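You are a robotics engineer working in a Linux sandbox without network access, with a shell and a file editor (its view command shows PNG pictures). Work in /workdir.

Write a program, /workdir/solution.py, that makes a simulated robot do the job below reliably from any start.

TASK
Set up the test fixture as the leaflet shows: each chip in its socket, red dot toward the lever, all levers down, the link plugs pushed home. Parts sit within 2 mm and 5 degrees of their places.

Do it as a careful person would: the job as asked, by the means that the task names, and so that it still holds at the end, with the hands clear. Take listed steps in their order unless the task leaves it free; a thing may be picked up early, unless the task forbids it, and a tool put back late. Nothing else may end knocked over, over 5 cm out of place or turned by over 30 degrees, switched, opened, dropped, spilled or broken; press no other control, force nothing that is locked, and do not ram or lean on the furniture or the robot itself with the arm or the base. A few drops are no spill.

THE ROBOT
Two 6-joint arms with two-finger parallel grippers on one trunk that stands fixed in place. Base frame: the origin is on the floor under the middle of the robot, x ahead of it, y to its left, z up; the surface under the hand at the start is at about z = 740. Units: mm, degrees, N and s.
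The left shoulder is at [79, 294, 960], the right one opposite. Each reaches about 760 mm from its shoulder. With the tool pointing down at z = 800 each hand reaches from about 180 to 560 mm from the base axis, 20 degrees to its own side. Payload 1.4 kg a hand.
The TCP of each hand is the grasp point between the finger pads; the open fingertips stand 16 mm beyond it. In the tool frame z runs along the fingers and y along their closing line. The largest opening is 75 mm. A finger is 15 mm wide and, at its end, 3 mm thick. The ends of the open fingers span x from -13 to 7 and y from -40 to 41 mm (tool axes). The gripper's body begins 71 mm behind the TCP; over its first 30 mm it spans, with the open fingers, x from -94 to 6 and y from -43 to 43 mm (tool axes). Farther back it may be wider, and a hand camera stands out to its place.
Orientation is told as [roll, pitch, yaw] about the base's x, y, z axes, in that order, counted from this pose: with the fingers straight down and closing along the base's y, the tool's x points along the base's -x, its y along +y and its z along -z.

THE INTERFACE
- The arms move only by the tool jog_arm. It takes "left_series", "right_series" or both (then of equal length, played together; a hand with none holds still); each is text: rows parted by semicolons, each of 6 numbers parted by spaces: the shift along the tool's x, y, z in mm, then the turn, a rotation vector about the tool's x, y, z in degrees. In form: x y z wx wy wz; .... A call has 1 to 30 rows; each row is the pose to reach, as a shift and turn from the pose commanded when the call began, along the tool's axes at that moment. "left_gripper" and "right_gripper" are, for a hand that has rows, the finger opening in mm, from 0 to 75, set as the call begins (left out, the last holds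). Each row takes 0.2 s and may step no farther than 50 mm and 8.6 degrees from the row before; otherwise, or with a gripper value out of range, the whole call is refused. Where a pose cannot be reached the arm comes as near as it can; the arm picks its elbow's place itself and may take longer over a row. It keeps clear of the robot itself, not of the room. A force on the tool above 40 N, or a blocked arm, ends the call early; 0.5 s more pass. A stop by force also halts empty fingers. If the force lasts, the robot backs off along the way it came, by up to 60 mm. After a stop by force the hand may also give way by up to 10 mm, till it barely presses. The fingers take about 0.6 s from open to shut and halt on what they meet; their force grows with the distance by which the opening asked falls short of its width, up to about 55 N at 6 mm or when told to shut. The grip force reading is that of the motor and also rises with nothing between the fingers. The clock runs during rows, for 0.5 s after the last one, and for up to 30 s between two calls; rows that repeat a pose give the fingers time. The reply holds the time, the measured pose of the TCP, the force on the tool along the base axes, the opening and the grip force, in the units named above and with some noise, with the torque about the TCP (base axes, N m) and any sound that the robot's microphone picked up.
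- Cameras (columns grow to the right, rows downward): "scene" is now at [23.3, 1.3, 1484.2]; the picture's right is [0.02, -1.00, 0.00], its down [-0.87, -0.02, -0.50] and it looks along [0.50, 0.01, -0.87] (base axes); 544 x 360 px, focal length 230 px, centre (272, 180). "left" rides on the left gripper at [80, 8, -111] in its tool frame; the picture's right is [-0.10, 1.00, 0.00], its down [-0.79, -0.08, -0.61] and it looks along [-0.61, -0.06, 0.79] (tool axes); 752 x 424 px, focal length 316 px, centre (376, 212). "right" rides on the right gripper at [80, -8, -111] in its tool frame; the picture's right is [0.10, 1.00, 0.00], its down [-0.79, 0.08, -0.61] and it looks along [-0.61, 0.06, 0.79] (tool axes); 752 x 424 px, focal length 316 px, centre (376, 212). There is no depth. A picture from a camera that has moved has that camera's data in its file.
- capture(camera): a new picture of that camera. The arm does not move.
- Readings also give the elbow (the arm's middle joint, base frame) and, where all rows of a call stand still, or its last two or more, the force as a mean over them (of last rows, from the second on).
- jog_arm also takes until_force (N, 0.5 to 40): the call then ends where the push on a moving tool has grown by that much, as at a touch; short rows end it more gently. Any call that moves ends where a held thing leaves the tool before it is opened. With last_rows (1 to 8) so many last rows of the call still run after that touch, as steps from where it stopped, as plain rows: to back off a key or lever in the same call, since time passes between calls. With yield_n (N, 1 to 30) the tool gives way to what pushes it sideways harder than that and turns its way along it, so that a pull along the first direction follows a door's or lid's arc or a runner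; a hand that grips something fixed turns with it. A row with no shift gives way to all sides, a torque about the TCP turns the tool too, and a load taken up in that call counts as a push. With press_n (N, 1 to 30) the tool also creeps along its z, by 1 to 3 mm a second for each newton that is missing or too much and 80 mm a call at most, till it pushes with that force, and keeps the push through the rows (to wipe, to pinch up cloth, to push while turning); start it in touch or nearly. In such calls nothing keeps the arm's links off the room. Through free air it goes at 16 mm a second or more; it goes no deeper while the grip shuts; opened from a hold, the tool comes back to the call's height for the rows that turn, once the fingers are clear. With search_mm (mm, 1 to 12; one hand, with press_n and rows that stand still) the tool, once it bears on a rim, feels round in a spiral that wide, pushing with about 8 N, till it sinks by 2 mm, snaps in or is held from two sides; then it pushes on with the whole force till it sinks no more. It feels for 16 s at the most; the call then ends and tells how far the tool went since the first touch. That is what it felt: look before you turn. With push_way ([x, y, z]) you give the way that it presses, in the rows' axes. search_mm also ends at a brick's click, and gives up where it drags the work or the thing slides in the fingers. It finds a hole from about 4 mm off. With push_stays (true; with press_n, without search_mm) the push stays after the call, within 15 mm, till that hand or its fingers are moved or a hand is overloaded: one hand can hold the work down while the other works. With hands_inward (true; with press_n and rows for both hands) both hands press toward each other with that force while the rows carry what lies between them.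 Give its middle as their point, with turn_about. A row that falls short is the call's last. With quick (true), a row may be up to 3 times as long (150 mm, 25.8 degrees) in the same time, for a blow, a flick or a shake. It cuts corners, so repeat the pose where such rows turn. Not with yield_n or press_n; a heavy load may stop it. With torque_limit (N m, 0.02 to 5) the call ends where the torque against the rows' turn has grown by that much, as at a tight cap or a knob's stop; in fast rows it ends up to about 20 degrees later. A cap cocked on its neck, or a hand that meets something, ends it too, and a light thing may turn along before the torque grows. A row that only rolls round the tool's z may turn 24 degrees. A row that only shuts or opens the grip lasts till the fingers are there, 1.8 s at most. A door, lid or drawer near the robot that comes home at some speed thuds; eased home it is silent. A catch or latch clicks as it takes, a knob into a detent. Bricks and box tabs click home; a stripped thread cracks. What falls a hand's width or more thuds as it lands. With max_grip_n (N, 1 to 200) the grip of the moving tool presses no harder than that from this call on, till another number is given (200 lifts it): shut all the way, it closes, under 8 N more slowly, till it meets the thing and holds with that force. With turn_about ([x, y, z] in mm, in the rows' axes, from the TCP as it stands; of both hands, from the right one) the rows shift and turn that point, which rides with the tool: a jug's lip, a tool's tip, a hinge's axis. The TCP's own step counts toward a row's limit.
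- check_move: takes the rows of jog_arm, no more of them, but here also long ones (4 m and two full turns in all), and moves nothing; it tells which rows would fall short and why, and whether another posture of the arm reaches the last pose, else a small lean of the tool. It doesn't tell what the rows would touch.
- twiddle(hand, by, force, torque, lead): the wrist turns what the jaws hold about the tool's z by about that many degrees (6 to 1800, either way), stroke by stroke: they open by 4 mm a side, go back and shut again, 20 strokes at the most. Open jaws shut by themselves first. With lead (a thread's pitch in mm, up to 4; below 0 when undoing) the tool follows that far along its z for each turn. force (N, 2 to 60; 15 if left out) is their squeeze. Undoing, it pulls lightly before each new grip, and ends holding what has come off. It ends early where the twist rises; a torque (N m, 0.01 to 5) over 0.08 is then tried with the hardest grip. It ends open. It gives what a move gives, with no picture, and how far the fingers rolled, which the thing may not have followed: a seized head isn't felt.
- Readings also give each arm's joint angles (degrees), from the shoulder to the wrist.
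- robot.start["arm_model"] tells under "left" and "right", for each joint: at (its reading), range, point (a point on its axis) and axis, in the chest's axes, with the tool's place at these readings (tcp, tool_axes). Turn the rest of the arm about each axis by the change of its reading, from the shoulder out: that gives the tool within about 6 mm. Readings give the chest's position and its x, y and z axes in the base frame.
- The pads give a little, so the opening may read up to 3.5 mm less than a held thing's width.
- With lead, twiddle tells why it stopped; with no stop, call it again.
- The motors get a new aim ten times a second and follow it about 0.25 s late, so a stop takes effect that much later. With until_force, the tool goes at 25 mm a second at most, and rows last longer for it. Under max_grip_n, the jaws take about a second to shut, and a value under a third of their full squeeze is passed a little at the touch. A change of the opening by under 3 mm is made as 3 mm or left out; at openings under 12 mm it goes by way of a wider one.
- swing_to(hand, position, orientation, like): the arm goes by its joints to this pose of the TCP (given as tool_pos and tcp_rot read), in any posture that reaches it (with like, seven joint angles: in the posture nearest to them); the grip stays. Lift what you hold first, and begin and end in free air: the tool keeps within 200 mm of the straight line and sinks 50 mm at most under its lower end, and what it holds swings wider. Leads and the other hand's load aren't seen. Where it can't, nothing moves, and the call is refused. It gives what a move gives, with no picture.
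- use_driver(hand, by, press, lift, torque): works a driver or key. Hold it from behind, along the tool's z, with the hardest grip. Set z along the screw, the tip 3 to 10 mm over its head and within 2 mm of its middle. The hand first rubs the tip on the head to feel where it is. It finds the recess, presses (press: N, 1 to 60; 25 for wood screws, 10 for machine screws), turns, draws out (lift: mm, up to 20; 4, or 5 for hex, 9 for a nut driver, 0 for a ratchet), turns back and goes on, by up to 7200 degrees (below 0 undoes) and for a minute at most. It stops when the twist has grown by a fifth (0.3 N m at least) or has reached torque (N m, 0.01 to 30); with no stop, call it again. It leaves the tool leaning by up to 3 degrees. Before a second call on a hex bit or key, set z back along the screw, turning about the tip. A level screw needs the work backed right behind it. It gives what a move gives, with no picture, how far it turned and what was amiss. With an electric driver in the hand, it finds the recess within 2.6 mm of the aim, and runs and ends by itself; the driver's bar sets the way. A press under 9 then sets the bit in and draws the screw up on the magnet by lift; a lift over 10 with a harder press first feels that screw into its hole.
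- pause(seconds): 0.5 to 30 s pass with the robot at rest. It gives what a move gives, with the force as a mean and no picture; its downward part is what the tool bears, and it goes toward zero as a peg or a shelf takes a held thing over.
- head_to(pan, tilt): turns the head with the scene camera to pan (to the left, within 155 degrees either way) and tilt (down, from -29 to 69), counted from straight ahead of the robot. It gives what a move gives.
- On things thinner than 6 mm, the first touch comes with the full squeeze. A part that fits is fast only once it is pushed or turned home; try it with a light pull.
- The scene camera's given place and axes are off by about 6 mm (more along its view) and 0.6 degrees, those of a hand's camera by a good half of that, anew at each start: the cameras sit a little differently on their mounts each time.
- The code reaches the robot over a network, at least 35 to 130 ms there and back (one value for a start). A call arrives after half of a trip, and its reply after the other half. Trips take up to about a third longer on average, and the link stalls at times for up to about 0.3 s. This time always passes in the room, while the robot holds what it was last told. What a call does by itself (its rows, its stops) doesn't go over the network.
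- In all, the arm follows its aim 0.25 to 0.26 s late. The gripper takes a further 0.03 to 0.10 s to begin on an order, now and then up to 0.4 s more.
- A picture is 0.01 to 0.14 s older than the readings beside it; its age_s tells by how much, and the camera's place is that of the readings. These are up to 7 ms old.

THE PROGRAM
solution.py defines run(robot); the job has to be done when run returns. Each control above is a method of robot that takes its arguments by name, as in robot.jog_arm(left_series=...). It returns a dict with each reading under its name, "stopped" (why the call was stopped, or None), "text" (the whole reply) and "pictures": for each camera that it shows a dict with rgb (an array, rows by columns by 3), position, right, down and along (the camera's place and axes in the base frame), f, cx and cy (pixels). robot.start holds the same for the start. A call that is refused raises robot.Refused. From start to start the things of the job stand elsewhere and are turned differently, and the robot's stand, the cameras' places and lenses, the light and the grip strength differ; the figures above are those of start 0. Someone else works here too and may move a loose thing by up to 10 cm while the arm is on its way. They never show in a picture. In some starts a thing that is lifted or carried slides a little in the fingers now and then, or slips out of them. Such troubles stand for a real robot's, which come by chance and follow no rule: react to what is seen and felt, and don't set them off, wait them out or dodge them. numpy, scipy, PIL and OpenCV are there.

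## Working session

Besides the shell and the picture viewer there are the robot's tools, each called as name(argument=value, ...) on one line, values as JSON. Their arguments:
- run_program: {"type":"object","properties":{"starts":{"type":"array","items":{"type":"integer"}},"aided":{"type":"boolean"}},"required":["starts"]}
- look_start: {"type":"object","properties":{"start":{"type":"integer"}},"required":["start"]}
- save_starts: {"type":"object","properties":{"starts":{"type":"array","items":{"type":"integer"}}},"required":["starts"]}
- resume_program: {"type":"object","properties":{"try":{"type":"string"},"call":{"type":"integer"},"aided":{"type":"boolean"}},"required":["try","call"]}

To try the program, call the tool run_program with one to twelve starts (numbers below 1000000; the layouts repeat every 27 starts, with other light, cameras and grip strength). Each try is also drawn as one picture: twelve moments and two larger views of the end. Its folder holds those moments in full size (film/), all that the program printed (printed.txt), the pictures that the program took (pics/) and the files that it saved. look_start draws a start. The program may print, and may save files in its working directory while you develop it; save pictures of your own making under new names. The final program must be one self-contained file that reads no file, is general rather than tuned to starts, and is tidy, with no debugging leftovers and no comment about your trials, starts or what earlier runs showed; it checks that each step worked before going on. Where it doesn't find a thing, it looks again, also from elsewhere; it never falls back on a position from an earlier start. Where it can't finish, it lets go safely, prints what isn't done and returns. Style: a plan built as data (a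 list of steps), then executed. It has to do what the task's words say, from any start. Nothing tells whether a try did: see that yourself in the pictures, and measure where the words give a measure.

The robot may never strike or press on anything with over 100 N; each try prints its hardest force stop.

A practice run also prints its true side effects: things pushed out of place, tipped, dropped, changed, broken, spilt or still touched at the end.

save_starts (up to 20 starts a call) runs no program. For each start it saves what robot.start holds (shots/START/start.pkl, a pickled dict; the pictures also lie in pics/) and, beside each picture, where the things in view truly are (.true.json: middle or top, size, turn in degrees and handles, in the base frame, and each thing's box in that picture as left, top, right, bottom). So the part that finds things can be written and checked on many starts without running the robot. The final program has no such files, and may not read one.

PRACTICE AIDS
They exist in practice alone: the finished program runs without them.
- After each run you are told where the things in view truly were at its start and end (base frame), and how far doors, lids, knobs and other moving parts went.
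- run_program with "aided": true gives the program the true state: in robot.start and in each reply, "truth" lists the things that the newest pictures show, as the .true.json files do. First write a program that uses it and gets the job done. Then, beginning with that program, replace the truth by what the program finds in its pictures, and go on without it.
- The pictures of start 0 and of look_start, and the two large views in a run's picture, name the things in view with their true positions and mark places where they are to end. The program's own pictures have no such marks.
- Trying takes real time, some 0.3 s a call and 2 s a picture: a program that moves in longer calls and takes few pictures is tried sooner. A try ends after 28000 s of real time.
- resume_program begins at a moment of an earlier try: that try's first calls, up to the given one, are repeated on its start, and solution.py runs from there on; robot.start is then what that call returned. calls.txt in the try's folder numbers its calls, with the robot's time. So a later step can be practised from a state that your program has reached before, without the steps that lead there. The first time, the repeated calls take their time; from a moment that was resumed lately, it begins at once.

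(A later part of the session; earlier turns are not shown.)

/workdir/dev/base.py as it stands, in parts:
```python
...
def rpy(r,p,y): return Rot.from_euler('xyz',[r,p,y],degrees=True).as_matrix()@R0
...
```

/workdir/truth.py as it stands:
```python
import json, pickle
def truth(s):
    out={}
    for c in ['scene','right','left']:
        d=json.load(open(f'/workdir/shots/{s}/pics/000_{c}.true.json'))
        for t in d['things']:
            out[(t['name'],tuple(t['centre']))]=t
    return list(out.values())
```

```bash
cd /workdir; ls runs/004_start1 runs/004_start1/pics | head -80; cat runs/004_start1/printed.txt | head -70; cat runs/004_start1/calls.txt | cut -c1-200 | head -20
```

```text
runs/004_start1:
calls.txt
film
film.png
log.pkl
pics
printed.txt
solution.py

runs/004_start1/pics:
000_left.json
000_left.png
000_right.json
000_right.png
000_scene.json
000_scene.png
003_scene.json
003_scene.png
005_right.json
005_right.png
007_right.json
007_right.png
010_right.json
010_right.png
012_right.json
012_right.png
014_right.json
014_right.png
016_right.json
016_right.png
019_right.json
019_right.png
021_right.json
021_right.png
025_right.json
025_right.png
027_right.json
027_right.png
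031_left.json
031_left.png
033_left.json
033_left.png
035_left.json
035_left.png
039_left.json
039_left.png
042_left.json
042_left.png
left t=1.8 cmd [300. 350. 980.] [0. 0. 0.] err [ 0.9 -0.9 -0.2] [-0.1  0.5  0.2] F [ 0.3 -0.1  0. ] q [ -9.8   4.1   0.  100.5  75.9  90.   -9.6] w 74.9 None []
time: 1.8
left_tool_pos: [300.9, 349.1, 979.8]
left_tcp_rot: [-0.1, 0.5, 0.2]
left_ft_force: [0.3, -0.1, 0.0]
left_ft_torque: [0.0, 0.02, 0.0]
left_grip_width: 74.9
left_gripper_force: 0.1
left_joint angles: [-9.8, 4.1, 0.0, 100.5, 75.9, 90.0, -9.6]
left_elbow: [97.8, 307.0, 1223.0]
right_tool_pos: [294.5, -408.5, 968.9]
right_tcp_rot: [-0.5, 0.6, -0.1]
right_ft_force: [-0.5, 0.6, -0.1]
right_ft_torque: [0.01, 0.01, -0.02]
right_grip_width: 74.9
right_gripper_force: 0.0
right_joint angles: [-20.9, 6.2, 0.0, 100.7, 73.5, 90.7, -20.9]
right_elbow: [105.1, -317.0, 1222.0]
left joints allow a turn about the tool's z of: [110.0, -130.0]
chest position: [0.1, -0.1, 959.9]
chest axes: [[1.0, 0.0, 0.0], [0.0, 1.0, 0.0], [0.0, 0.0, 1.0]]
head pan, tilt: [-2.2, 58.4]
dict_keys(['stopped', 'text', 'time', 'left_tool_pos', 'left_tcp_rot', 'left_ft_force', 'left_ft_torque', 'left_grip_width', 'left_gripper_force', 'left_joint angles', 'left_elbow', 'right_tool_pos', 'right_tcp_rot', 'right_ft_force', 'right_ft_torque', 'right_grip_width', 'right_gripper_force', 'right_joint angles', 'right_elbow', "left joints allow a turn about the tool's z of", 'chest position', 'chest axes', 'head pan, tilt', 'truth', 'pictures'])
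right t=3.6 cmd [ 350. -300.  980.] [0. 0. 0.] err [-1.9 -2.9  0.2] [-0.1 -0.5 -0. ] F [-0.4 -0.7 -0.1] q [-0.5 12.7  0.  90.3 76.5 90.1 -0.5] w 74.9 None []
taken
right t=6.4 cmd [ 520. -100.  930.] [ -0. -20.  10.] err [ 0.5 -1.8  4. ] [ 0.5 -0.4  0.1] F [-6.1 -3.5 -1.7] q [23.6 45.6  0.  51.2 63.1 94.4 12.7] w 74.9 None []
right t=7.8 cmd [600. -40. 900.] [  0. -30.  10.] err [-21.3 -19.1  15.4] [0.2 2.1 0.2] F [-4.7 -1.1  0.7] q [25.8 65.5  0.  19.9 67.3 96.8 14.1] w 74.9 None []
right t=9.1 cmd [620. -60. 850.] [  0. -30.  10.] err [-25.2 -17.5   4.3] [-0.6  3.  -0.4] F [2.3 2.3 0.3] q [23.5 65.5  0.  33.8 54.5 96.3 12.4] w 74.9 None []
right t=11.2 cmd [480. -40. 850.] [0. 0. 0.] err [ -8.5 -13.4  15.5] [ 1.3 -1.2  0. ] F [-3.6 -2.5 -0.6] q [28.2 66.5  0.  27.8 84.  89.4 28.2] w 74.9 None []
right t=12.1 cmd [450. -40. 850.] [ 0. 20.  0.] err [ 21.3 -13.   15.7] [  1.4 -21.2  -0.2] F [ 0.5 -1.2 -0.2] q [28.2 66.5  0.  27.8 84.  89.3 28.2] w 74.9 None []
right t=13.4 cmd [520. -40. 830.] [ 0. 20.  0.] err [-50.1 -13.9  32. ] [  1.2 -20.5  -0.1] F [-8.  -4.1 -3.3] q [28.2 66.8  0.  28.2 84.  89.2 28.2] w 74.9 None []
right t=16.0 cmd [ 490. -250.  850.] [0. 0. 0.] err [-72.6 -18.5  23.2] [ -0.7 -15.9  -0.1] F [3.5 1.8 0.8] q [  5.4  18.1   0.  107.7  38.4  92.2   5.2] w 74.9 None []
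right t=17.3 cmd [ 490. -250.  800.] [0. 0. 0.] err [-54.1 -18.2  33.7] [ -0.7 -17.1  -0. ] F [-0.4  0.3  1. ] q [  5.2  24.5   0.  108.7  29.8  92.2   4.9] w 74.9 None []
right t=19.2 cmd [ 400. -200.  900.] [0. 0. 0.] err [-77.  -17.2  -2.4] [  0.2 -17.    0.1] F [ 2.9 -0.2  0.9] q [ 17.7  -2.1   0.  125.1  40.7  94.9  16.9] w 74.9 None []
right t=21.3 cmd [ 395. -103.  780.] [0. 0. 0.] err [-49.4 -21.3   1.4] [ -0.1 -16.4   0.2] F [-1.  -1.9  0.5] q [ 32.   24.9   0.  122.6  18.6  98.6  30.8] w 74.9 None []
right t=23.2 cmd [ 395. -103.  780.] [0. 0. 0.] err [-48.5 -20.6   0.3] [ -0.1 -16.6  -0. ] F [-0.9 -1.8  1.4] q [ 32.1  25.2   0.  122.4  18.3  98.8  31.1] w 0.0 None []
right t=26.1 cmd [ 350. -300.  980.] [0. 0. 0.] err [-103.8  -15.9  -24.4] [ -0.6 -16.4  -0.1] F [ 0.5  1.1 -1.5] q [ -4.4 -24.8   0.  128.8  59.6  89.4  -4.2] w 74.9 None []
left t=28.5 cmd [450. 314. 830.] [0. 0. 0.] err [-4.   2.6  3.1] [-0.2  0.4  0. ] F [-5.   0.7  0.4] q [-2.3 41.4  0.  82.1 56.9 89.9 -2.3] w 74.9 None []
left t=29.9 cmd [420. 314. 795.] [0. 0. 0.] err [-0.6  0.7 -2.3] [-0.2  0.5  0. ] F [ 3.2  0.  -1.7] q [-2.2 40.   0.  94.7 45.8 89.9 -2.1] w 74.9 None []
left t=33.4 cmd [420. 314. 795.] [ 0.  0. 90.] err [-0.9 -1.2 -3.2] [-0.1  0.7 -0.6] F [ 3.9 -0.7 -1.1] q [ -9.   32.9   0.  107.2  40.5  90.1  80.4] w 74.9 None []
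left t=37.0 cmd [420. 314. 900.] [0. 0. 0.] err [-1.7  0.6 -7.6] [-0.   1.   0.6] F [-0.7  0.2 -1.2] q [-2.1 32.   0.  83.6 65.4 90.  -1.5] w 74.9 None []
left t=39.2 cmd [480. 150. 840.] [0. 0. 0.] err [-1.2  1.4  3. ] [-0.4 -0.2 -0.2] F [-5.1  2.5 -0.5] q [17.7 54.2  0.  56.5 68.9 89.7 17.5] w 74.9 None []
left t=42.7 cmd [480. 150. 840.] [  0.   0. -90.] err [-0.6  2.3 -5.3] [0.1 0.6 0.7] F [ 4.5 -1.8  0.4] q [ 24.5  48.8   0.   68.4  63.4  89.9 -64.8] w 74.9 None []
1 1.8 s jog_arm
2 3.6 s jog_arm
3 3.7 s capture
4 6.4 s jog_arm
5 6.5 s capture
6 7.8 s jog_arm
7 7.9 s capture
8 9.1 s jog_arm
9 9.2 s capture
10 11.2 s jog_arm
11 11.2 s capture
12 12.1 s jog_arm
13 12.2 s capture
14 13.4 s jog_arm
15 13.5 s capture
16 16.0 s jog_arm
17 16.1 s capture
18 17.3 s jog_arm
19 17.4 s capture
20 19.2 s jog_arm
```

```bash
cd /workdir; cat > dev/mont.py <<'E'
import cv2, numpy as np, sys
def mont(files,out,cols=2,scale=1.0,rot=False,crop=None,labels=None):
    ims=[]
    for i,f in enumerate(files):
        im=cv2.imread(f) if isinstance(f,str) else f.copy()
        if crop: im=im[crop[1]:crop[3],crop[0]:crop[2]]
        if rot: im=im[::-1,::-1].copy()
        im=cv2.resize(im,None,fx=scale,fy=scale,interpolation=cv2.INTER_CUBIC)
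        lab=labels[i] if labels else (f.split('/')[-1][:-4] if isinstance(f,str) else str(i))
        cv2.putText(im,lab,(5,18),0,0.55,(0,0,255),2); ims.append(im)
    h=max(i.shape[0] for i in ims); w=max(i.shape[1] for i in ims)
    ims=[cv2.copyMakeBorder(i,0,h-i.shape[0],0,w-i.shape[1],cv2.BORDER_CONSTANT) for i in ims]
    while len(ims)%cols: ims.append(ims[0]*0)
    cv2.imwrite(out,np.vstack([np.hstack(ims[i:i+cols]) for i in range(0,len(ims),cols)]))
E
python3 - <<'E'
import sys; sys.path.insert(0,'dev')
from mont import *
p='runs/004_start1/pics/'
mont([p+'007_right.png'],'v/a.png',1,2.4,True)
mont([p+f for f in ['012_right.png','021_right.png','027_right.png','033_left.png','039_left.png','042_left.png']],'v/b.png',2,1.25,True)
E
```

```text
(no output)
```

View /workdir/v/a.png

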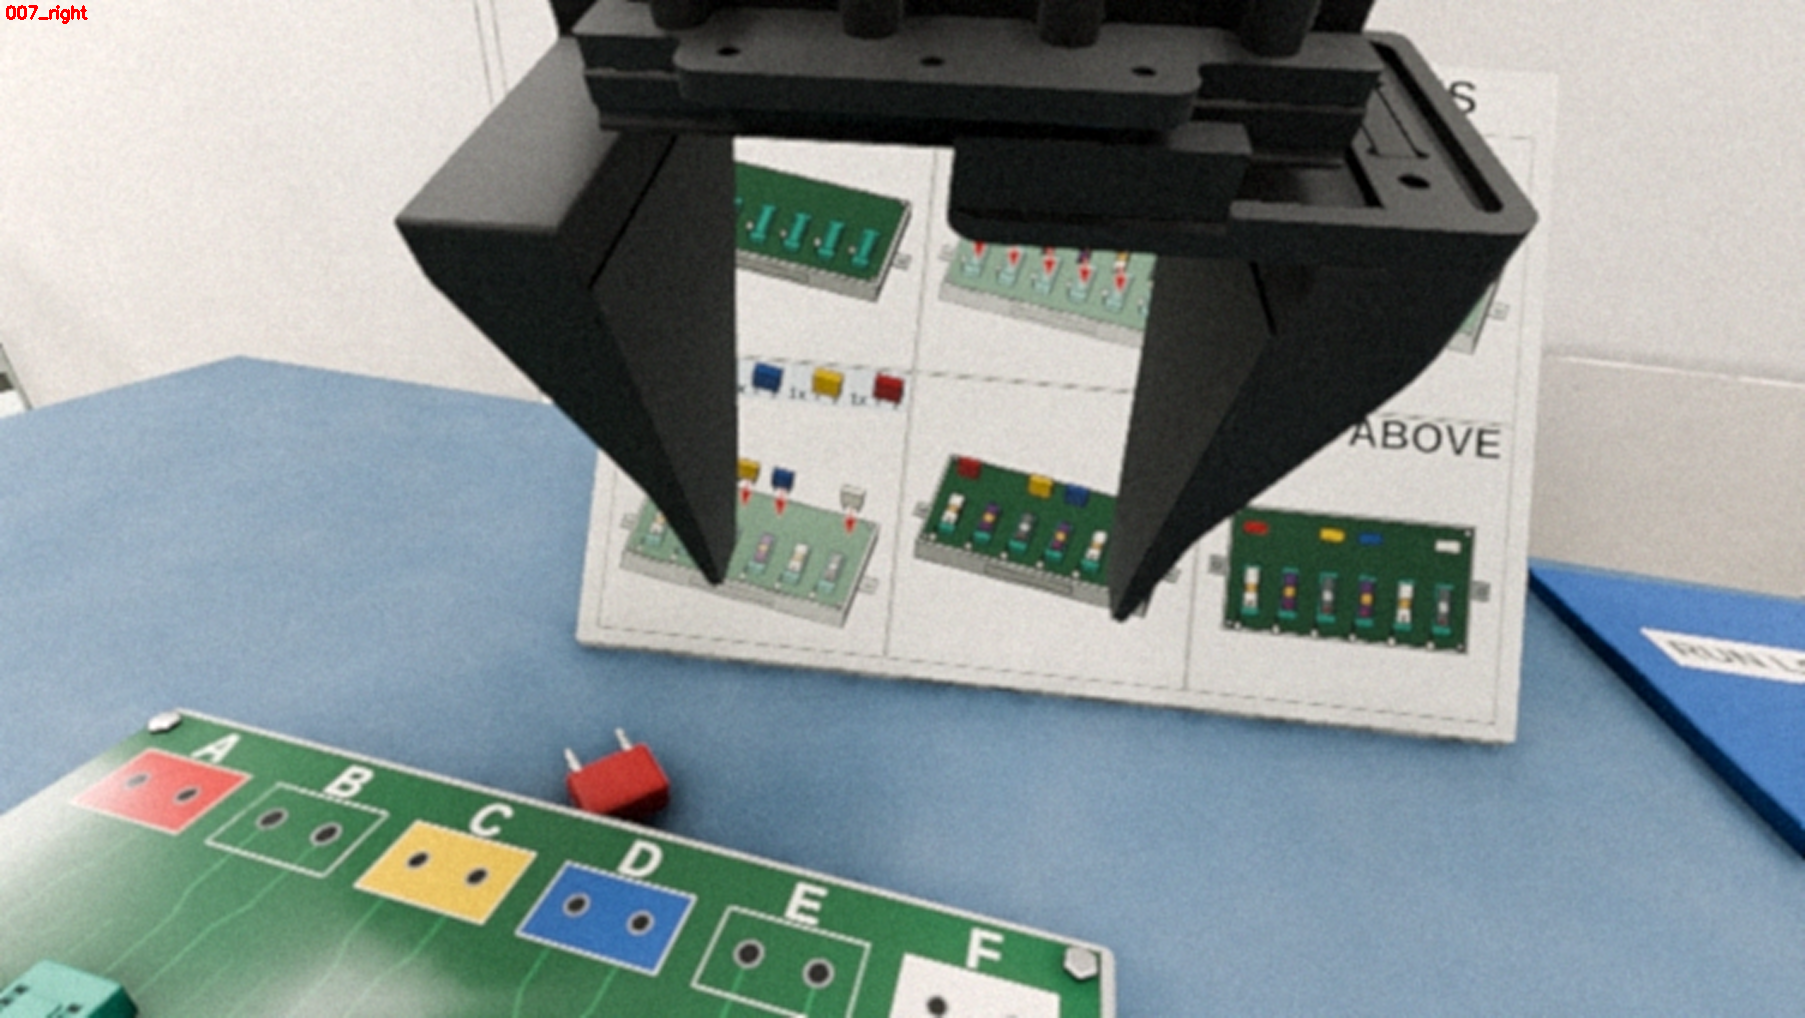

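View /workdir/v/b.png

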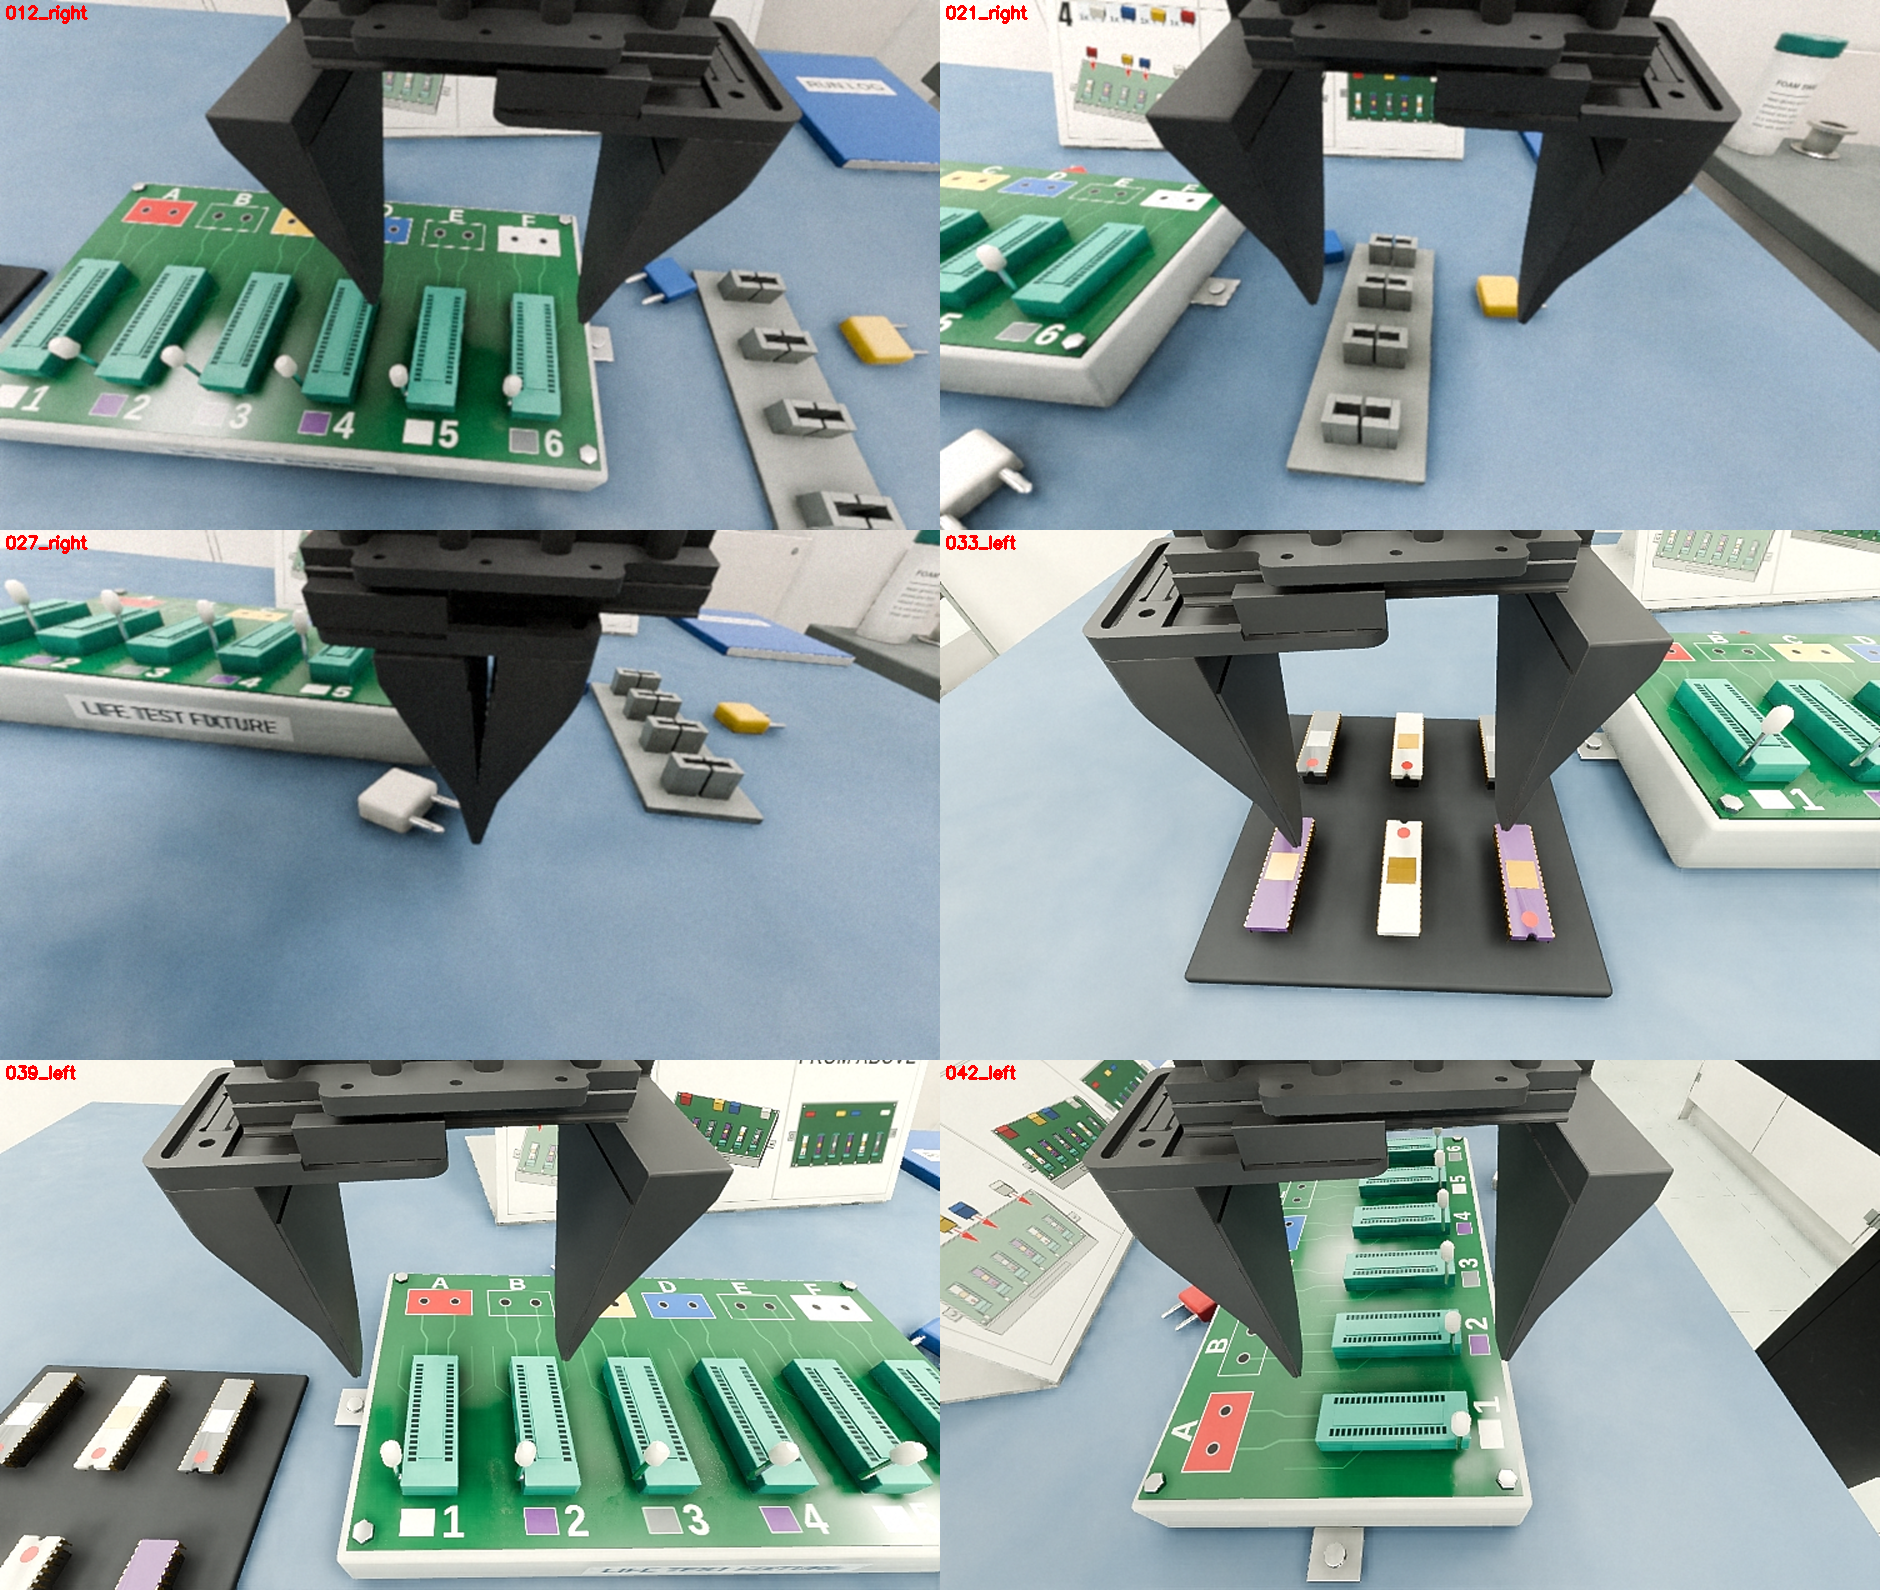

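save_starts(starts=[27,28,52,1000])

```text
shots/27: start.pkl, pics/000_scene.true.json, pics/000_right.true.json, pics/000_left.true.json
shots/28: start.pkl, pics/000_scene.true.json, pics/000_right.true.json, pics/000_left.true.json
shots/52: start.pkl, pics/000_scene.true.json, pics/000_right.true.json, pics/000_left.true.json
shots/1000: start.pkl, pics/000_scene.true.json, pics/000_right.true.json, pics/000_left.true.json
```

```bash
cd /workdir
python3 - <<'E'
from truth import *
import numpy as np
from scipy.spatial.transform import Rotation as Rot
for a,b in [(0,27),(1,28),(25,52),(1,1000)]:
    for s in (a,b):
        T=truth(s)
        print(s,' | '.join(f"{t['name'].replace(' link plug','').replace('socket ','')} {[int(v) for v in t['centre']]} {t.get('yaw','')}" for t in sorted(T,key=lambda t:t['name']) if ('chip' not in t['name'] or 'rest' in t['name']) and not any(k in t['name'] for k in ['two','three','four','five'])))
np.set_printoptions(precision=2,suppress=True)
for s in (0,3):
  st=pickle.load(open(f'shots/{s}/start.pkl','rb'))
  for side in ('left','right'):
    m=st['arm_model'][side]
    P=np.array(m['point']);A=np.array(m['axis']);tcp=np.array(m['tcp']);X=np.array(m['tool_axes'])
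    for i in range(7):
        if i==2: continue
        R=Rot.from_rotvec(-np.radians(m['at'][i])*A[i]/np.linalg.norm(A[i])).as_matrix(); c=P[i].copy()
        P[i+1:]=(P[i+1:]-c)@R.T+c; A[i+1:]=A[i+1:]@R.T; tcp=R@(tcp-c)+c; X=X@R.T
    print(side); print(np.c_[P,A]); print(tcp,X.tolist().__repr__()[:0],X.round(3).tolist())
    M=np.array(m['tool_axes']).T
    p=st['pictures'][side]
    from dev.base import rpy
    Rt=rpy(*st[side+'_tcp_rot']); print('cam in tool',Rt.T@(p['position']-np.array(st[side+'_tool_pos'])),(Rt.T@np.c_[p['right'],p['down'],p['along']]).T.round(4).tolist())
E
```

```text
0 blue [555, -257, 746] -84.0 | chip rest [458, 245, 748] -101.0 | red [368, -70, 746] -13.0 | one lever [454, 69, 801]  | white [572, -446, 746] 28.0 | yellow [343, -196, 746] -134.0
27 blue [556, -257, 746] -84.0 | chip rest [458, 246, 748] -101.0 | red [368, -70, 746] -13.0 | one lever [454, 69, 801]  | white [573, -446, 746] 28.0 | yellow [343, -196, 746] -134.0
1 blue [558, -190, 746] 27.0 | chip rest [453, 314, 748] -92.0 | plug holder [490, -250, 751] -90.0 | red [629, 48, 746] -40.0 | one lever [454, 169, 801]  | white [384, -103, 746] 159.0 | yellow [528, -332, 746] -174.0
28 blue [558, -190, 746] 27.0 | chip rest [453, 314, 748] -92.0 | plug holder [490, -250, 751] -90.0 | red [629, 48, 746] -40.0 | one lever [454, 169, 801]  | six lever [454, -81, 801]  | white [384, -103, 746] 159.0 | yellow [528, -332, 746] -174.0
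25 blue [470, 431, 746] 122.0 | chip rest [179, 510, 748] -16.0 | leaflet [689, 461, 873] -57.0 | red [324, 173, 746] 73.0 | one lever [273, 369, 801]  | six lever [449, 193, 801]  | white [465, 85, 746] -106.0 | yellow [663, 154, 747] -139.0
52 blue [470, 431, 746] 122.0 | chip rest [179, 510, 748] -16.0 | plug holder [651, 100, 751] -56.0 | red [324, 173, 746] 73.0 | one lever [273, 369, 801]  | six lever [449, 193, 801]  | white [465, 85, 746] -106.0 | yellow [663, 154, 747] -139.0
1 blue [558, -190, 746] 27.0 | chip rest [453, 314, 748] -92.0 | plug holder [490, -250, 751] -90.0 | red [629, 48, 746] -40.0 | one lever [454, 169, 801]  | white [384, -103, 746] 159.0 | yellow [528, -332, 746] -174.0
1000 blue [558, -190, 746] 26.0 | chip rest [453, 314, 748] -92.0 | plug holder [490, -250, 751] -90.0 | red [629, 47, 746] -40.0 | one lever [454, 169, 801]  | six lever [454, -81, 801]  | white [384, -103, 746] 159.0 | yellow [528, -332, 746] -174.0
left
[[ 60.   300.   -40.9    0.     0.    -1.  ]
 [ 79.99 299.93   0.     0.     1.     0.  ]
 [ 79.99 299.93   0.     0.     0.     0.  ]
 [ 79.97 299.98 264.01   0.     1.     0.  ]
 [ 20.   299.95 509.05   0.     1.    -0.  ]
 [-19.49 299.99 583.    -1.     0.    -0.  ]
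 [ 20.   264.65 583.01   0.     1.     0.  ]]
[ 64.03 133.72 583.03]  [[1.0, 0.0, -0.0], [0.0, -0.0, 1.0], [-0.0, -1.0, -0.0]]
cam in tool [  79.83    7.36 -109.75] [[-0.0989, 0.9951, -0.0016], [-0.7873, -0.0792, -0.6115], [-0.6086, -0.0593, 0.7912]]
right
[[  60.   -300.    -40.9     0.      0.      1.  ]
 [  79.96 -299.99   -0.     -0.      1.      0.  ]
 [  79.96 -299.99   -0.      0.      0.      0.  ]
 [  80.   -300.01  264.05   -0.      1.     -0.  ]
 [  20.06 -299.97  509.01   -0.      1.     -0.  ]
 [ -19.5  -300.01  583.02    1.      0.      0.  ]
 [  19.99 -264.71  583.06   -0.      1.     -0.  ]]
[  63.98 -133.77  583.04]  [[1.0, 0.0, 0.0], [0.0, -0.0, -1.0], [-0.0, 1.0, -0.0]]
cam in tool [  80.85   -7.82 -111.  ] [[0.0961, 0.9954, -0.0009], [-0.7878, 0.0756, -0.6114], [-0.6085, 0.0595, 0.7914]]
left
[[ 60.   300.   -40.9    0.     0.    -1.  ]
 [ 80.   299.92   0.    -0.     1.     0.  ]
 [ 80.   299.92   0.     0.     0.     0.  ]
 [ 79.98 299.97 264.05  -0.     1.     0.  ]
 [ 20.01 299.95 509.05  -0.     1.    -0.  ]
 [-19.5  300.04 583.11  -1.    -0.     0.  ]
 [ 19.98 264.78 583.12  -0.     1.    -0.  ]]
[ 63.98 133.78 583.06]  [[1.0, -0.0, 0.0], [-0.0, 0.0, 1.0], [0.0, -1.0, 0.0]]
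cam in tool [  80.08    8.62 -109.44] [[-0.0972, 0.9952, 0.0005], [-0.7869, -0.0765, -0.6122], [-0.6092, -0.0599, 0.7907]]
right
[[  60.   -300.    -40.9     0.      0.      1.  ]
 [  79.98 -299.97    0.     -0.      1.      0.  ]
 [  79.98 -299.97    0.      0.      0.      0.  ]
 [  80.01 -300.03  264.03   -0.      1.     -0.  ]
 [  20.08 -300.04  509.05   -0.      1.      0.  ]
 [ -19.43 -300.02  583.07    1.      0.     -0.  ]
 [  20.09 -264.73  583.09   -0.      1.     -0.  ]]
[  64.08 -133.79  583.07]  [[1.0, 0.0, -0.0], [-0.0, -0.0, -1.0], [-0.0, 1.0, -0.0]]
cam in tool [  80.3    -8.16 -110.58] [[0.0974, 0.9953, 0.0007], [-0.7869, 0.0774, -0.6122], [-0.6093, 0.0591, 0.7908]]
```

```bash
cd /workdir; cat > dev/kin.py <<'E'
import numpy as np
from scipy.spatial.transform import Rotation as Rot
R0=np.diag([-1.,1.,-1.])
def rpy(r,p,y): return Rot.from_euler('xyz',[r,p,y],degrees=True).as_matrix()@R0
def to_rpy(R): return Rot.from_matrix(R@R0).as_euler('xyz',degrees=True)
def rv(v): return Rot.from_rotvec(np.radians(v)).as_matrix()
def to_rv(R): return np.degrees(Rot.from_matrix(R).as_rotvec())
def T(R,p):
    M=np.eye(4); M[:3,:3]=R; M[:3,3]=p; return M
inv=np.linalg.inv
SG={'left':-1.,'right':1.}
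UP,FORE,BEND=264.,np.hypot(60,245),np.arctan2(60,245)
def ik(side,G):
    s=SG[side]; G=np.asarray(G); R=G[...,:3,:3]
    W=G[...,:3,3]-44*R[...,:,0]-166.25*R[...,:,2]-[60,-300*s,960]
    a=np.arctan2(W[...,1],W[...,0]); c,sn=np.cos(a),np.sin(a)
    loc=lambda v:(c*v[...,0]+sn*v[...,1],-sn*v[...,0]+c*v[...,1],v[...,2])
    zr,zy,zz=loc(R[...,:,2]); th=np.arctan2(zr,zz)%(2*np.pi); q6=np.arccos(np.clip(s*zy,-1,1))
    xr,_,xz=loc(R[...,:,0]); yr,_,yz=loc(R[...,:,1])
    q7=s*np.arctan2(-(yr*np.cos(th)-yz*np.sin(th)),xr*np.cos(th)-xz*np.sin(th))
    r=np.hypot(W[...,0],W[...,1])-20-74*np.sin(th); h=W[...,2]-74*np.cos(th); D=np.hypot(r,h)
    b=np.arccos(np.clip((D*D-UP*UP-FORE*FORE)/(2*UP*FORE),-1,1))
    q2=np.arctan2(r,h)-np.arctan2(FORE*np.sin(b),UP+FORE*np.cos(b)); q4=b+BEND
    return np.degrees(np.stack([s*a,q2,q4,th-q2-q4,q6,q7],-1)),D
def fk(side,q,frames=False):
    s=SG[side]; out=[]
    M=T(rv([0,0,s*q[0]]),[60,-300*s,960]); out.append(M)
    M=M@T(rv([0,q[1],0]),[20,0,0]); out.append(M)
    M=M@T(rv([0,q[2],0]),[0,0,264]); out.append(M)
    M=M@T(rv([0,q[3],0]),[-60,0,245]); out.append(M)
    M=M@T(rv([s*(q[4]-90),0,0]),[0,0,74]); out.append(M)
    M=M@T(rv([0,0,s*q[5]]),[0,0,0]); out.append(M)
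    M=M@T(np.eye(3),[44,0,166.25])
    return (M,out) if frames else M
def q6(q): return np.delete(np.array(q,float),2)
E
python3 - <<'E'
import sys; sys.path.insert(0,'dev')
from kin import *
import pickle, cv2
np.set_printoptions(precision=2,suppress=True,linewidth=200)
log=pickle.load(open('runs/004_start1/log.pkl','rb'))
for k,side,G,d in log:
    if k!='go': continue
    q=q6(d[side+'_joint angles']); M=T(rpy(*d[side+'_tcp_rot']),d[side+'_tool_pos'])
    F=fk(side,q); qi,D=ik(side,M)
    print(side,F[:3,3]-M[:3,3],to_rv(F[:3,:3]@M[:3,:3].T),qi-q,D.round(1))
from mont import *
ims=[cv2.imread(f'shots/{s}/pics/000_left.png')[150:424,140:640] for s in (0,1,2,3,4,5)]
mont(ims,'v/a.png',3,1.25)
E
```

```text
left [-0.12 -0.06 -0.03] [ 0.02 -0.01 -0.  ] [-0.02  0.04 -0.05  0.02 -0.02 -0.02] 375.5
right [ 0.24 -0.29  0.07] [-0.  0. -0.] [ 0.05 -0.06  0.08 -0.03 -0.    0.05] 405.1
right [ 0.16 -0.34  0.67] [-0.06 -0.07  0.03] [ 0.02  0.03  0.1  -0.09 -0.06  0.08] 488.8
right [ 0.17 -0.11  0.38] [ 0.04 -0.06  0.  ] [ 0.02  0.17 -0.26  0.17  0.02  0.02] 515.6
right [-0.08  0.35  0.23] [0.01 0.01 0.06] [-0.03 -0.05  0.16 -0.1   0.02  0.02] 508.2
right [ 0.24 -0.26  0.16] [ 0.03 -0.01 -0.  ] [ 0.05  0.    0.03 -0.01  0.02  0.04] 512.4
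right [ 0.3  -0.41  0.  ] [ 0.02  0.03 -0.  ] [ 0.07 -0.13  0.25 -0.14  0.04  0.06] 512.2
right [-0.12 -0.15 -0.16] [-0.02 -0.   -0.1 ] [ 0.01  0.18 -0.4   0.21 -0.02 -0.09] 512.4
right [ 0.32 -0.09 -0.05] [-0.02 -0.03 -0.01] [ 0.01 -0.04  0.04  0.03 -0.02  0.  ] 352.2
right [ 0.26 -0.2  -0.04] [ 0.   -0.02 -0.02] [ 0.04 -0.03  0.03  0.02  0.01  0.01] 349.0
right [ 0.03 -0.38  0.23] [-0.01 -0.   -0.03] [ 0.07  0.03  0.02 -0.06  0.    0.04] 291.2
right [-0.32 -0.48 -0.08] [-0.    0.1  -0.04] [ 0.07  0.02 -0.05 -0.05  0.06  0.02] 300.7
right [0.31 0.   0.2 ] [ 0.03  0.03 -0.07] [ 0.05 -0.02  0.09 -0.09  0.03 -0.03] 300.9
right [0.38 0.06 0.11] [-0.04  0.   -0.03] [-0.06 -0.09  0.07  0.02 -0.06 -0.08] 277.1
left [-0.01  0.38 -0.2 ] [ 0.08 -0.   -0.  ] [ 0.02 -0.01 -0.03  0.05 -0.08  0.02] 427.3
left [ 0.26  0.44 -0.01] [ 0.08 -0.    0.1 ] [ 0.04 -0.05  0.08 -0.03 -0.08 -0.06] 392.6
left [-0.02  0.44  0.16] [ 0.1  -0.09 -0.  ] [ 0.03  0.1  -0.1   0.11 -0.08  0.03] 354.4
left [ 0.02 -0.31  0.29] [-0.03 -0.    0.  ] [-0.03  0.01  0.05 -0.06  0.03 -0.03] 423.2
left [0.11 0.11 0.49] [-0.01 -0.09 -0.  ] [ 0.01  0.12 -0.09  0.06 -0.02  0.01] 480.9
left [-0.15  0.07  0.46] [ 0.07 -0.01 -0.  ] [-0.02  0.05 -0.   -0.07 -0.06 -0.02] 458.7
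```

View /workdir/v/a.png

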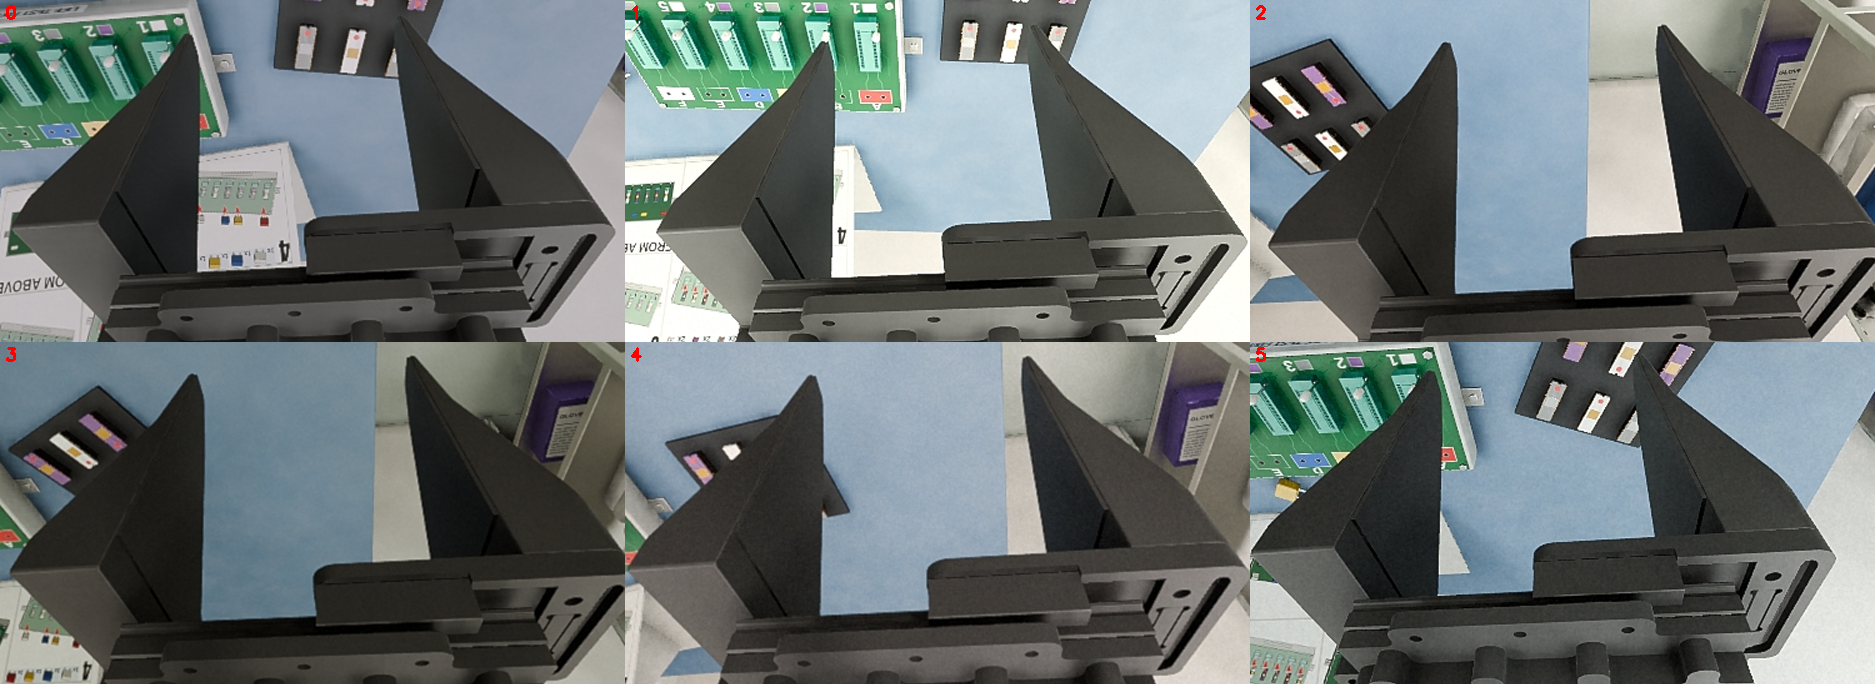

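```bash
cd /workdir
cat > dev/hand.py <<'E'
import pickle
LO=np.array([-140,-80,20,-83,8,-113]); HI=np.array([165,112,168,83,172,113])
def ok(side,G):
    q,D=ik(side,G); return bool(D<514 and (q>=LO).all() and (q<=HI).all())
class Hand:
    def __init__(s,robot,side,log):
        s.r=robot; s.side=side; s.log=log; s.read(robot.start); s.cmd=s.meas.copy()
    def read(s,d):
        s.d=d; s.meas=T(rpy(*d[s.side+'_tcp_rot']),d[s.side+'_tool_pos'])
        s.q=q6(d[s.side+'_joint angles']); s.F=np.array(d[s.side+'_ft_force']); s.w=d[s.side+'_grip_width']
    def play(s,poses,grip=None,**kw):
        while poses:
            part,poses=poses[:30],poses[30:]
            rows=[np.r_[D[:3,3],to_rv(D[:3,:3])] for D in (inv(s.cmd)@P for P in part)]
            a={s.side+'_series':'; '.join(' '.join('%.3f'%v for v in r) for r in rows)}
            if grip is not None: a[s.side+'_gripper']=grip
            d=s.r.jog_arm(**a,**kw); s.cmd=G=part[-1].copy(); s.read(d)
            E=s.meas[:3,3]-G[:3,3]
            print(s.side[0],'t=%.1f'%d['time'],'cmd',G[:3,3].round(1),to_rpy(G[:3,:3]).round(1),'err',E.round(1),to_rv(s.meas[:3,:3]@G[:3,:3].T).round(1),'F',s.F,'w',s.w,d['stopped'] or '',file=OUT,flush=True)
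            s.log.append(('go',s.side,G,{k:v for k,v in d.items() if k!='pictures'}))
            if d['stopped']: break
        return d
    def line(s,G,grip=None,step=30,ang=7,hold=1,**kw):
        D=inv(s.cmd)@G; w=to_rv(D[:3,:3]); t=D[:3,3]
        n=max(1,int(np.ceil(max(np.linalg.norm(t)/step,np.linalg.norm(w)/ang))))
        P=[s.cmd@T(rv(w*i/n),t*i/n) for i in range(1,n+1)]
        if not all(ok(s.side,p) for p in P): print('unreachable',G[:3,3],ik(s.side,G),file=OUT); return
        return s.play(P+[G]*hold,grip,**kw)
    def go(s,G,grip=None,hold=1,**kw):
        if not ok(s.side,G): print('unreachable',G[:3,3],to_rpy(G[:3,:3]),ik(s.side,G),file=OUT); return
        a,b=ik(s.side,s.cmd)[0],ik(s.side,G)[0]
        for n in range(1,100):
            P=[fk(s.side,a+(b-a)*i/n) for i in range(n+1)]
            S=[inv(u)@v for u,v in zip(P,P[1:])]
            if all(np.linalg.norm(D[:3,3])<40 and np.linalg.norm(to_rv(D[:3,:3]))<7.5 for D in S): break
        return s.play(P[1:]+[G]*hold,grip,**kw)
    def pic(s,cam=None,tag=''):
        d=s.r.capture(camera=cam or s.side); d.update({k:v for k,v in s.d.items() if k not in d})
        s.log.append(('pic',cam or s.side,tag,d)); return d
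OUT=open('out.txt','w')
def P(x,y,z,r=0,p=0,w=0): return T(rpy(r,p,w),[x,y,z])
def radial(side,x,y,z,tilt,roll=0):
    a=np.degrees(np.arctan2(y+300*SG[side],x-60))
    return T(rpy(0,-tilt,a)@rv([0,0,roll]),[x,y,z])
E
cat dev/kin.py dev/hand.py > solution.py; cat >> solution.py <<'E'
def run(robot):
    log=[]
    L=Hand(robot,'left',log); R=Hand(robot,'right',log)
    print(robot.check_move(left_series='0 0 10 0 0 0; -600 0 0 0 0 0')['text'],file=OUT)
    d=robot.swing_to(hand='left',position=[300,350,980],orientation=[0,0,0]); print(d['text'],file=OUT); L.cmd=P(300,350,980); L.read(d)
    d=robot.swing_to(hand='right',position=[300,-350,980],orientation=[0,0,0]); R.cmd=P(300,-350,980); R.read(d)
    for H in (L,R):
        for g in (75,55,35,16,0):
            H.play([H.cmd]*4,grip=g); H.pic(tag='grip')
    # fixture views
    for G in [P(400,120,900),P(450,100,880,0,-5,-20),P(480,160,850,0,0,0),P(490,105,845,0,-10,0),P(490,55,845,0,-20,0),P(490,5,845,0,-22,0),P(560,155,835,0,-30,0),P(560,55,835,0,-35,0),P(480,160,850,0,0,-90),P(470,140,860,0,0,60),P(440,60,870,-10,-10,-45),P(380,60,850,0,-20,-20)]:
        if L.go(G,grip=0): L.pic(tag='fix')
    L.go(P(490,105,850,0,-15,0)); L.pic(tag='small')
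    for dv in [(0,1,0),(0,1,0),(0,1,0),(0,-1,0),(0,-1,0),(0,-1,0),(0,-1,0),(1,0,0),(1,0,0),(1,0,0),(-1,0,0),(-1,0,0),(-1,0,0),(0,0,-2),(0,0,-2),(0,0,-2),(0,0,2),(0,0,2)]:
        L.line(T(np.eye(3),np.array(dv)*1.5)@L.cmd); L.pic(tag='small')
    L.go(P(420,300,900))
    for G in [P(430,314,800,0,-15,0),P(420,314,795,0,-25,0),P(440,314,795,0,0,90),P(440,314,795,0,0,-90),P(430,300,795,0,0,45),P(455,314,800,0,15,0)]:
        if L.go(G): L.pic(tag='chips')
    L.go(P(300,400,980))
    for G in [P(400,-60,900),P(450,-60,880,0,-10,20),P(490,-95,845,0,-10,0),P(490,-45,845,0,-20,0),P(490,5,845,0,-22,0),P(560,-95,835,0,-30,0),P(560,5,835,0,-35,0),P(480,-95,850,0,0,90),P(440,-40,870,10,-10,45)]:
        if R.go(G,grip=0): R.pic(tag='fix')
    R.go(P(450,-330,850))
    for G in [P(528,-332,790,0,-10,0),P(528,-332,790,0,0,90),P(528,-332,790,0,0,-90),P(510,-332,785,0,-30,0),P(520,-332,790,0,-5,45)]:
        if R.go(G,grip=75): R.pic(tag='plug')
    R.go(P(350,-300,950))
    # the right hand seen from the left camera
    L.go(P(330,190,930,0,0,-90)@T(rv([0,40,0]),[0,0,0]),grip=75)
    for w in (-60,0,45,90,135):
        if R.go(P(330,-70,900,0,0,w)): L.pic(tag='hand'); L.pic('scene',tag='hand')
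    pickle.dump(log,open('log.pkl','wb'))
E
python3 - <<'E'
import sys; sys.path.insert(0,'dev')
from kin import *
G=T(rpy(0,0,-90),[330,190,930])
for a in (40,-40):
    M=G@T(rv([0,a,0]),[0,0,0]); print(M.round(2),ik('left',M))
E
```

```text
[[-0.0e+00  1.0e+00 -0.0e+00  3.3e+02]
 [ 7.7e-01  0.0e+00  6.4e-01  1.9e+02]
 [ 6.4e-01  0.0e+00 -7.7e-01  9.3e+02]
 [ 0.0e+00  0.0e+00  0.0e+00  1.0e+00]] (array([ 42.86238866,  34.02378308,  89.54218187,  86.15128458,
       118.10940207, -39.53790018]), np.float64(407.4722324137704))
[[-0.0e+00  1.0e+00  0.0e+00  3.3e+02]
 [ 7.7e-01  0.0e+00 -6.4e-01  1.9e+02]
 [-6.4e-01  0.0e+00 -7.7e-01  9.3e+02]
 [ 0.0e+00  0.0e+00  0.0e+00  1.0e+00]] (array([ 7.77023543e+00,  8.57423677e-02,  1.18569083e+02,  5.48728126e+01,
        5.04400183e+01, -7.98999665e+01]), np.float64(315.089504605483))
```

```bash
cd /workdir; sed -i 's/L.go(P(330,190,930,0,0,-90)@T(rv(\[0,40,0\]),\[0,0,0\]),grip=75)/L.go(P(330,90,1020,0,0,-90)@T(rv([0,-55,0]),[0,0,0]),grip=75)/; s/R.go(P(330,-70,900,0,0,w))/R.go(P(330,-90,880,0,0,w))/' solution.py; grep -n "330," solution.py
```

```text
101:    R.go(P(450,-330,850))
106:    L.go(P(330,90,1020,0,0,-90)@T(rv([0,-55,0]),[0,0,0]),grip=75)
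108:        if R.go(P(330,-90,880,0,0,w)): L.pic(tag='hand'); L.pic('scene',tag='hand')
```

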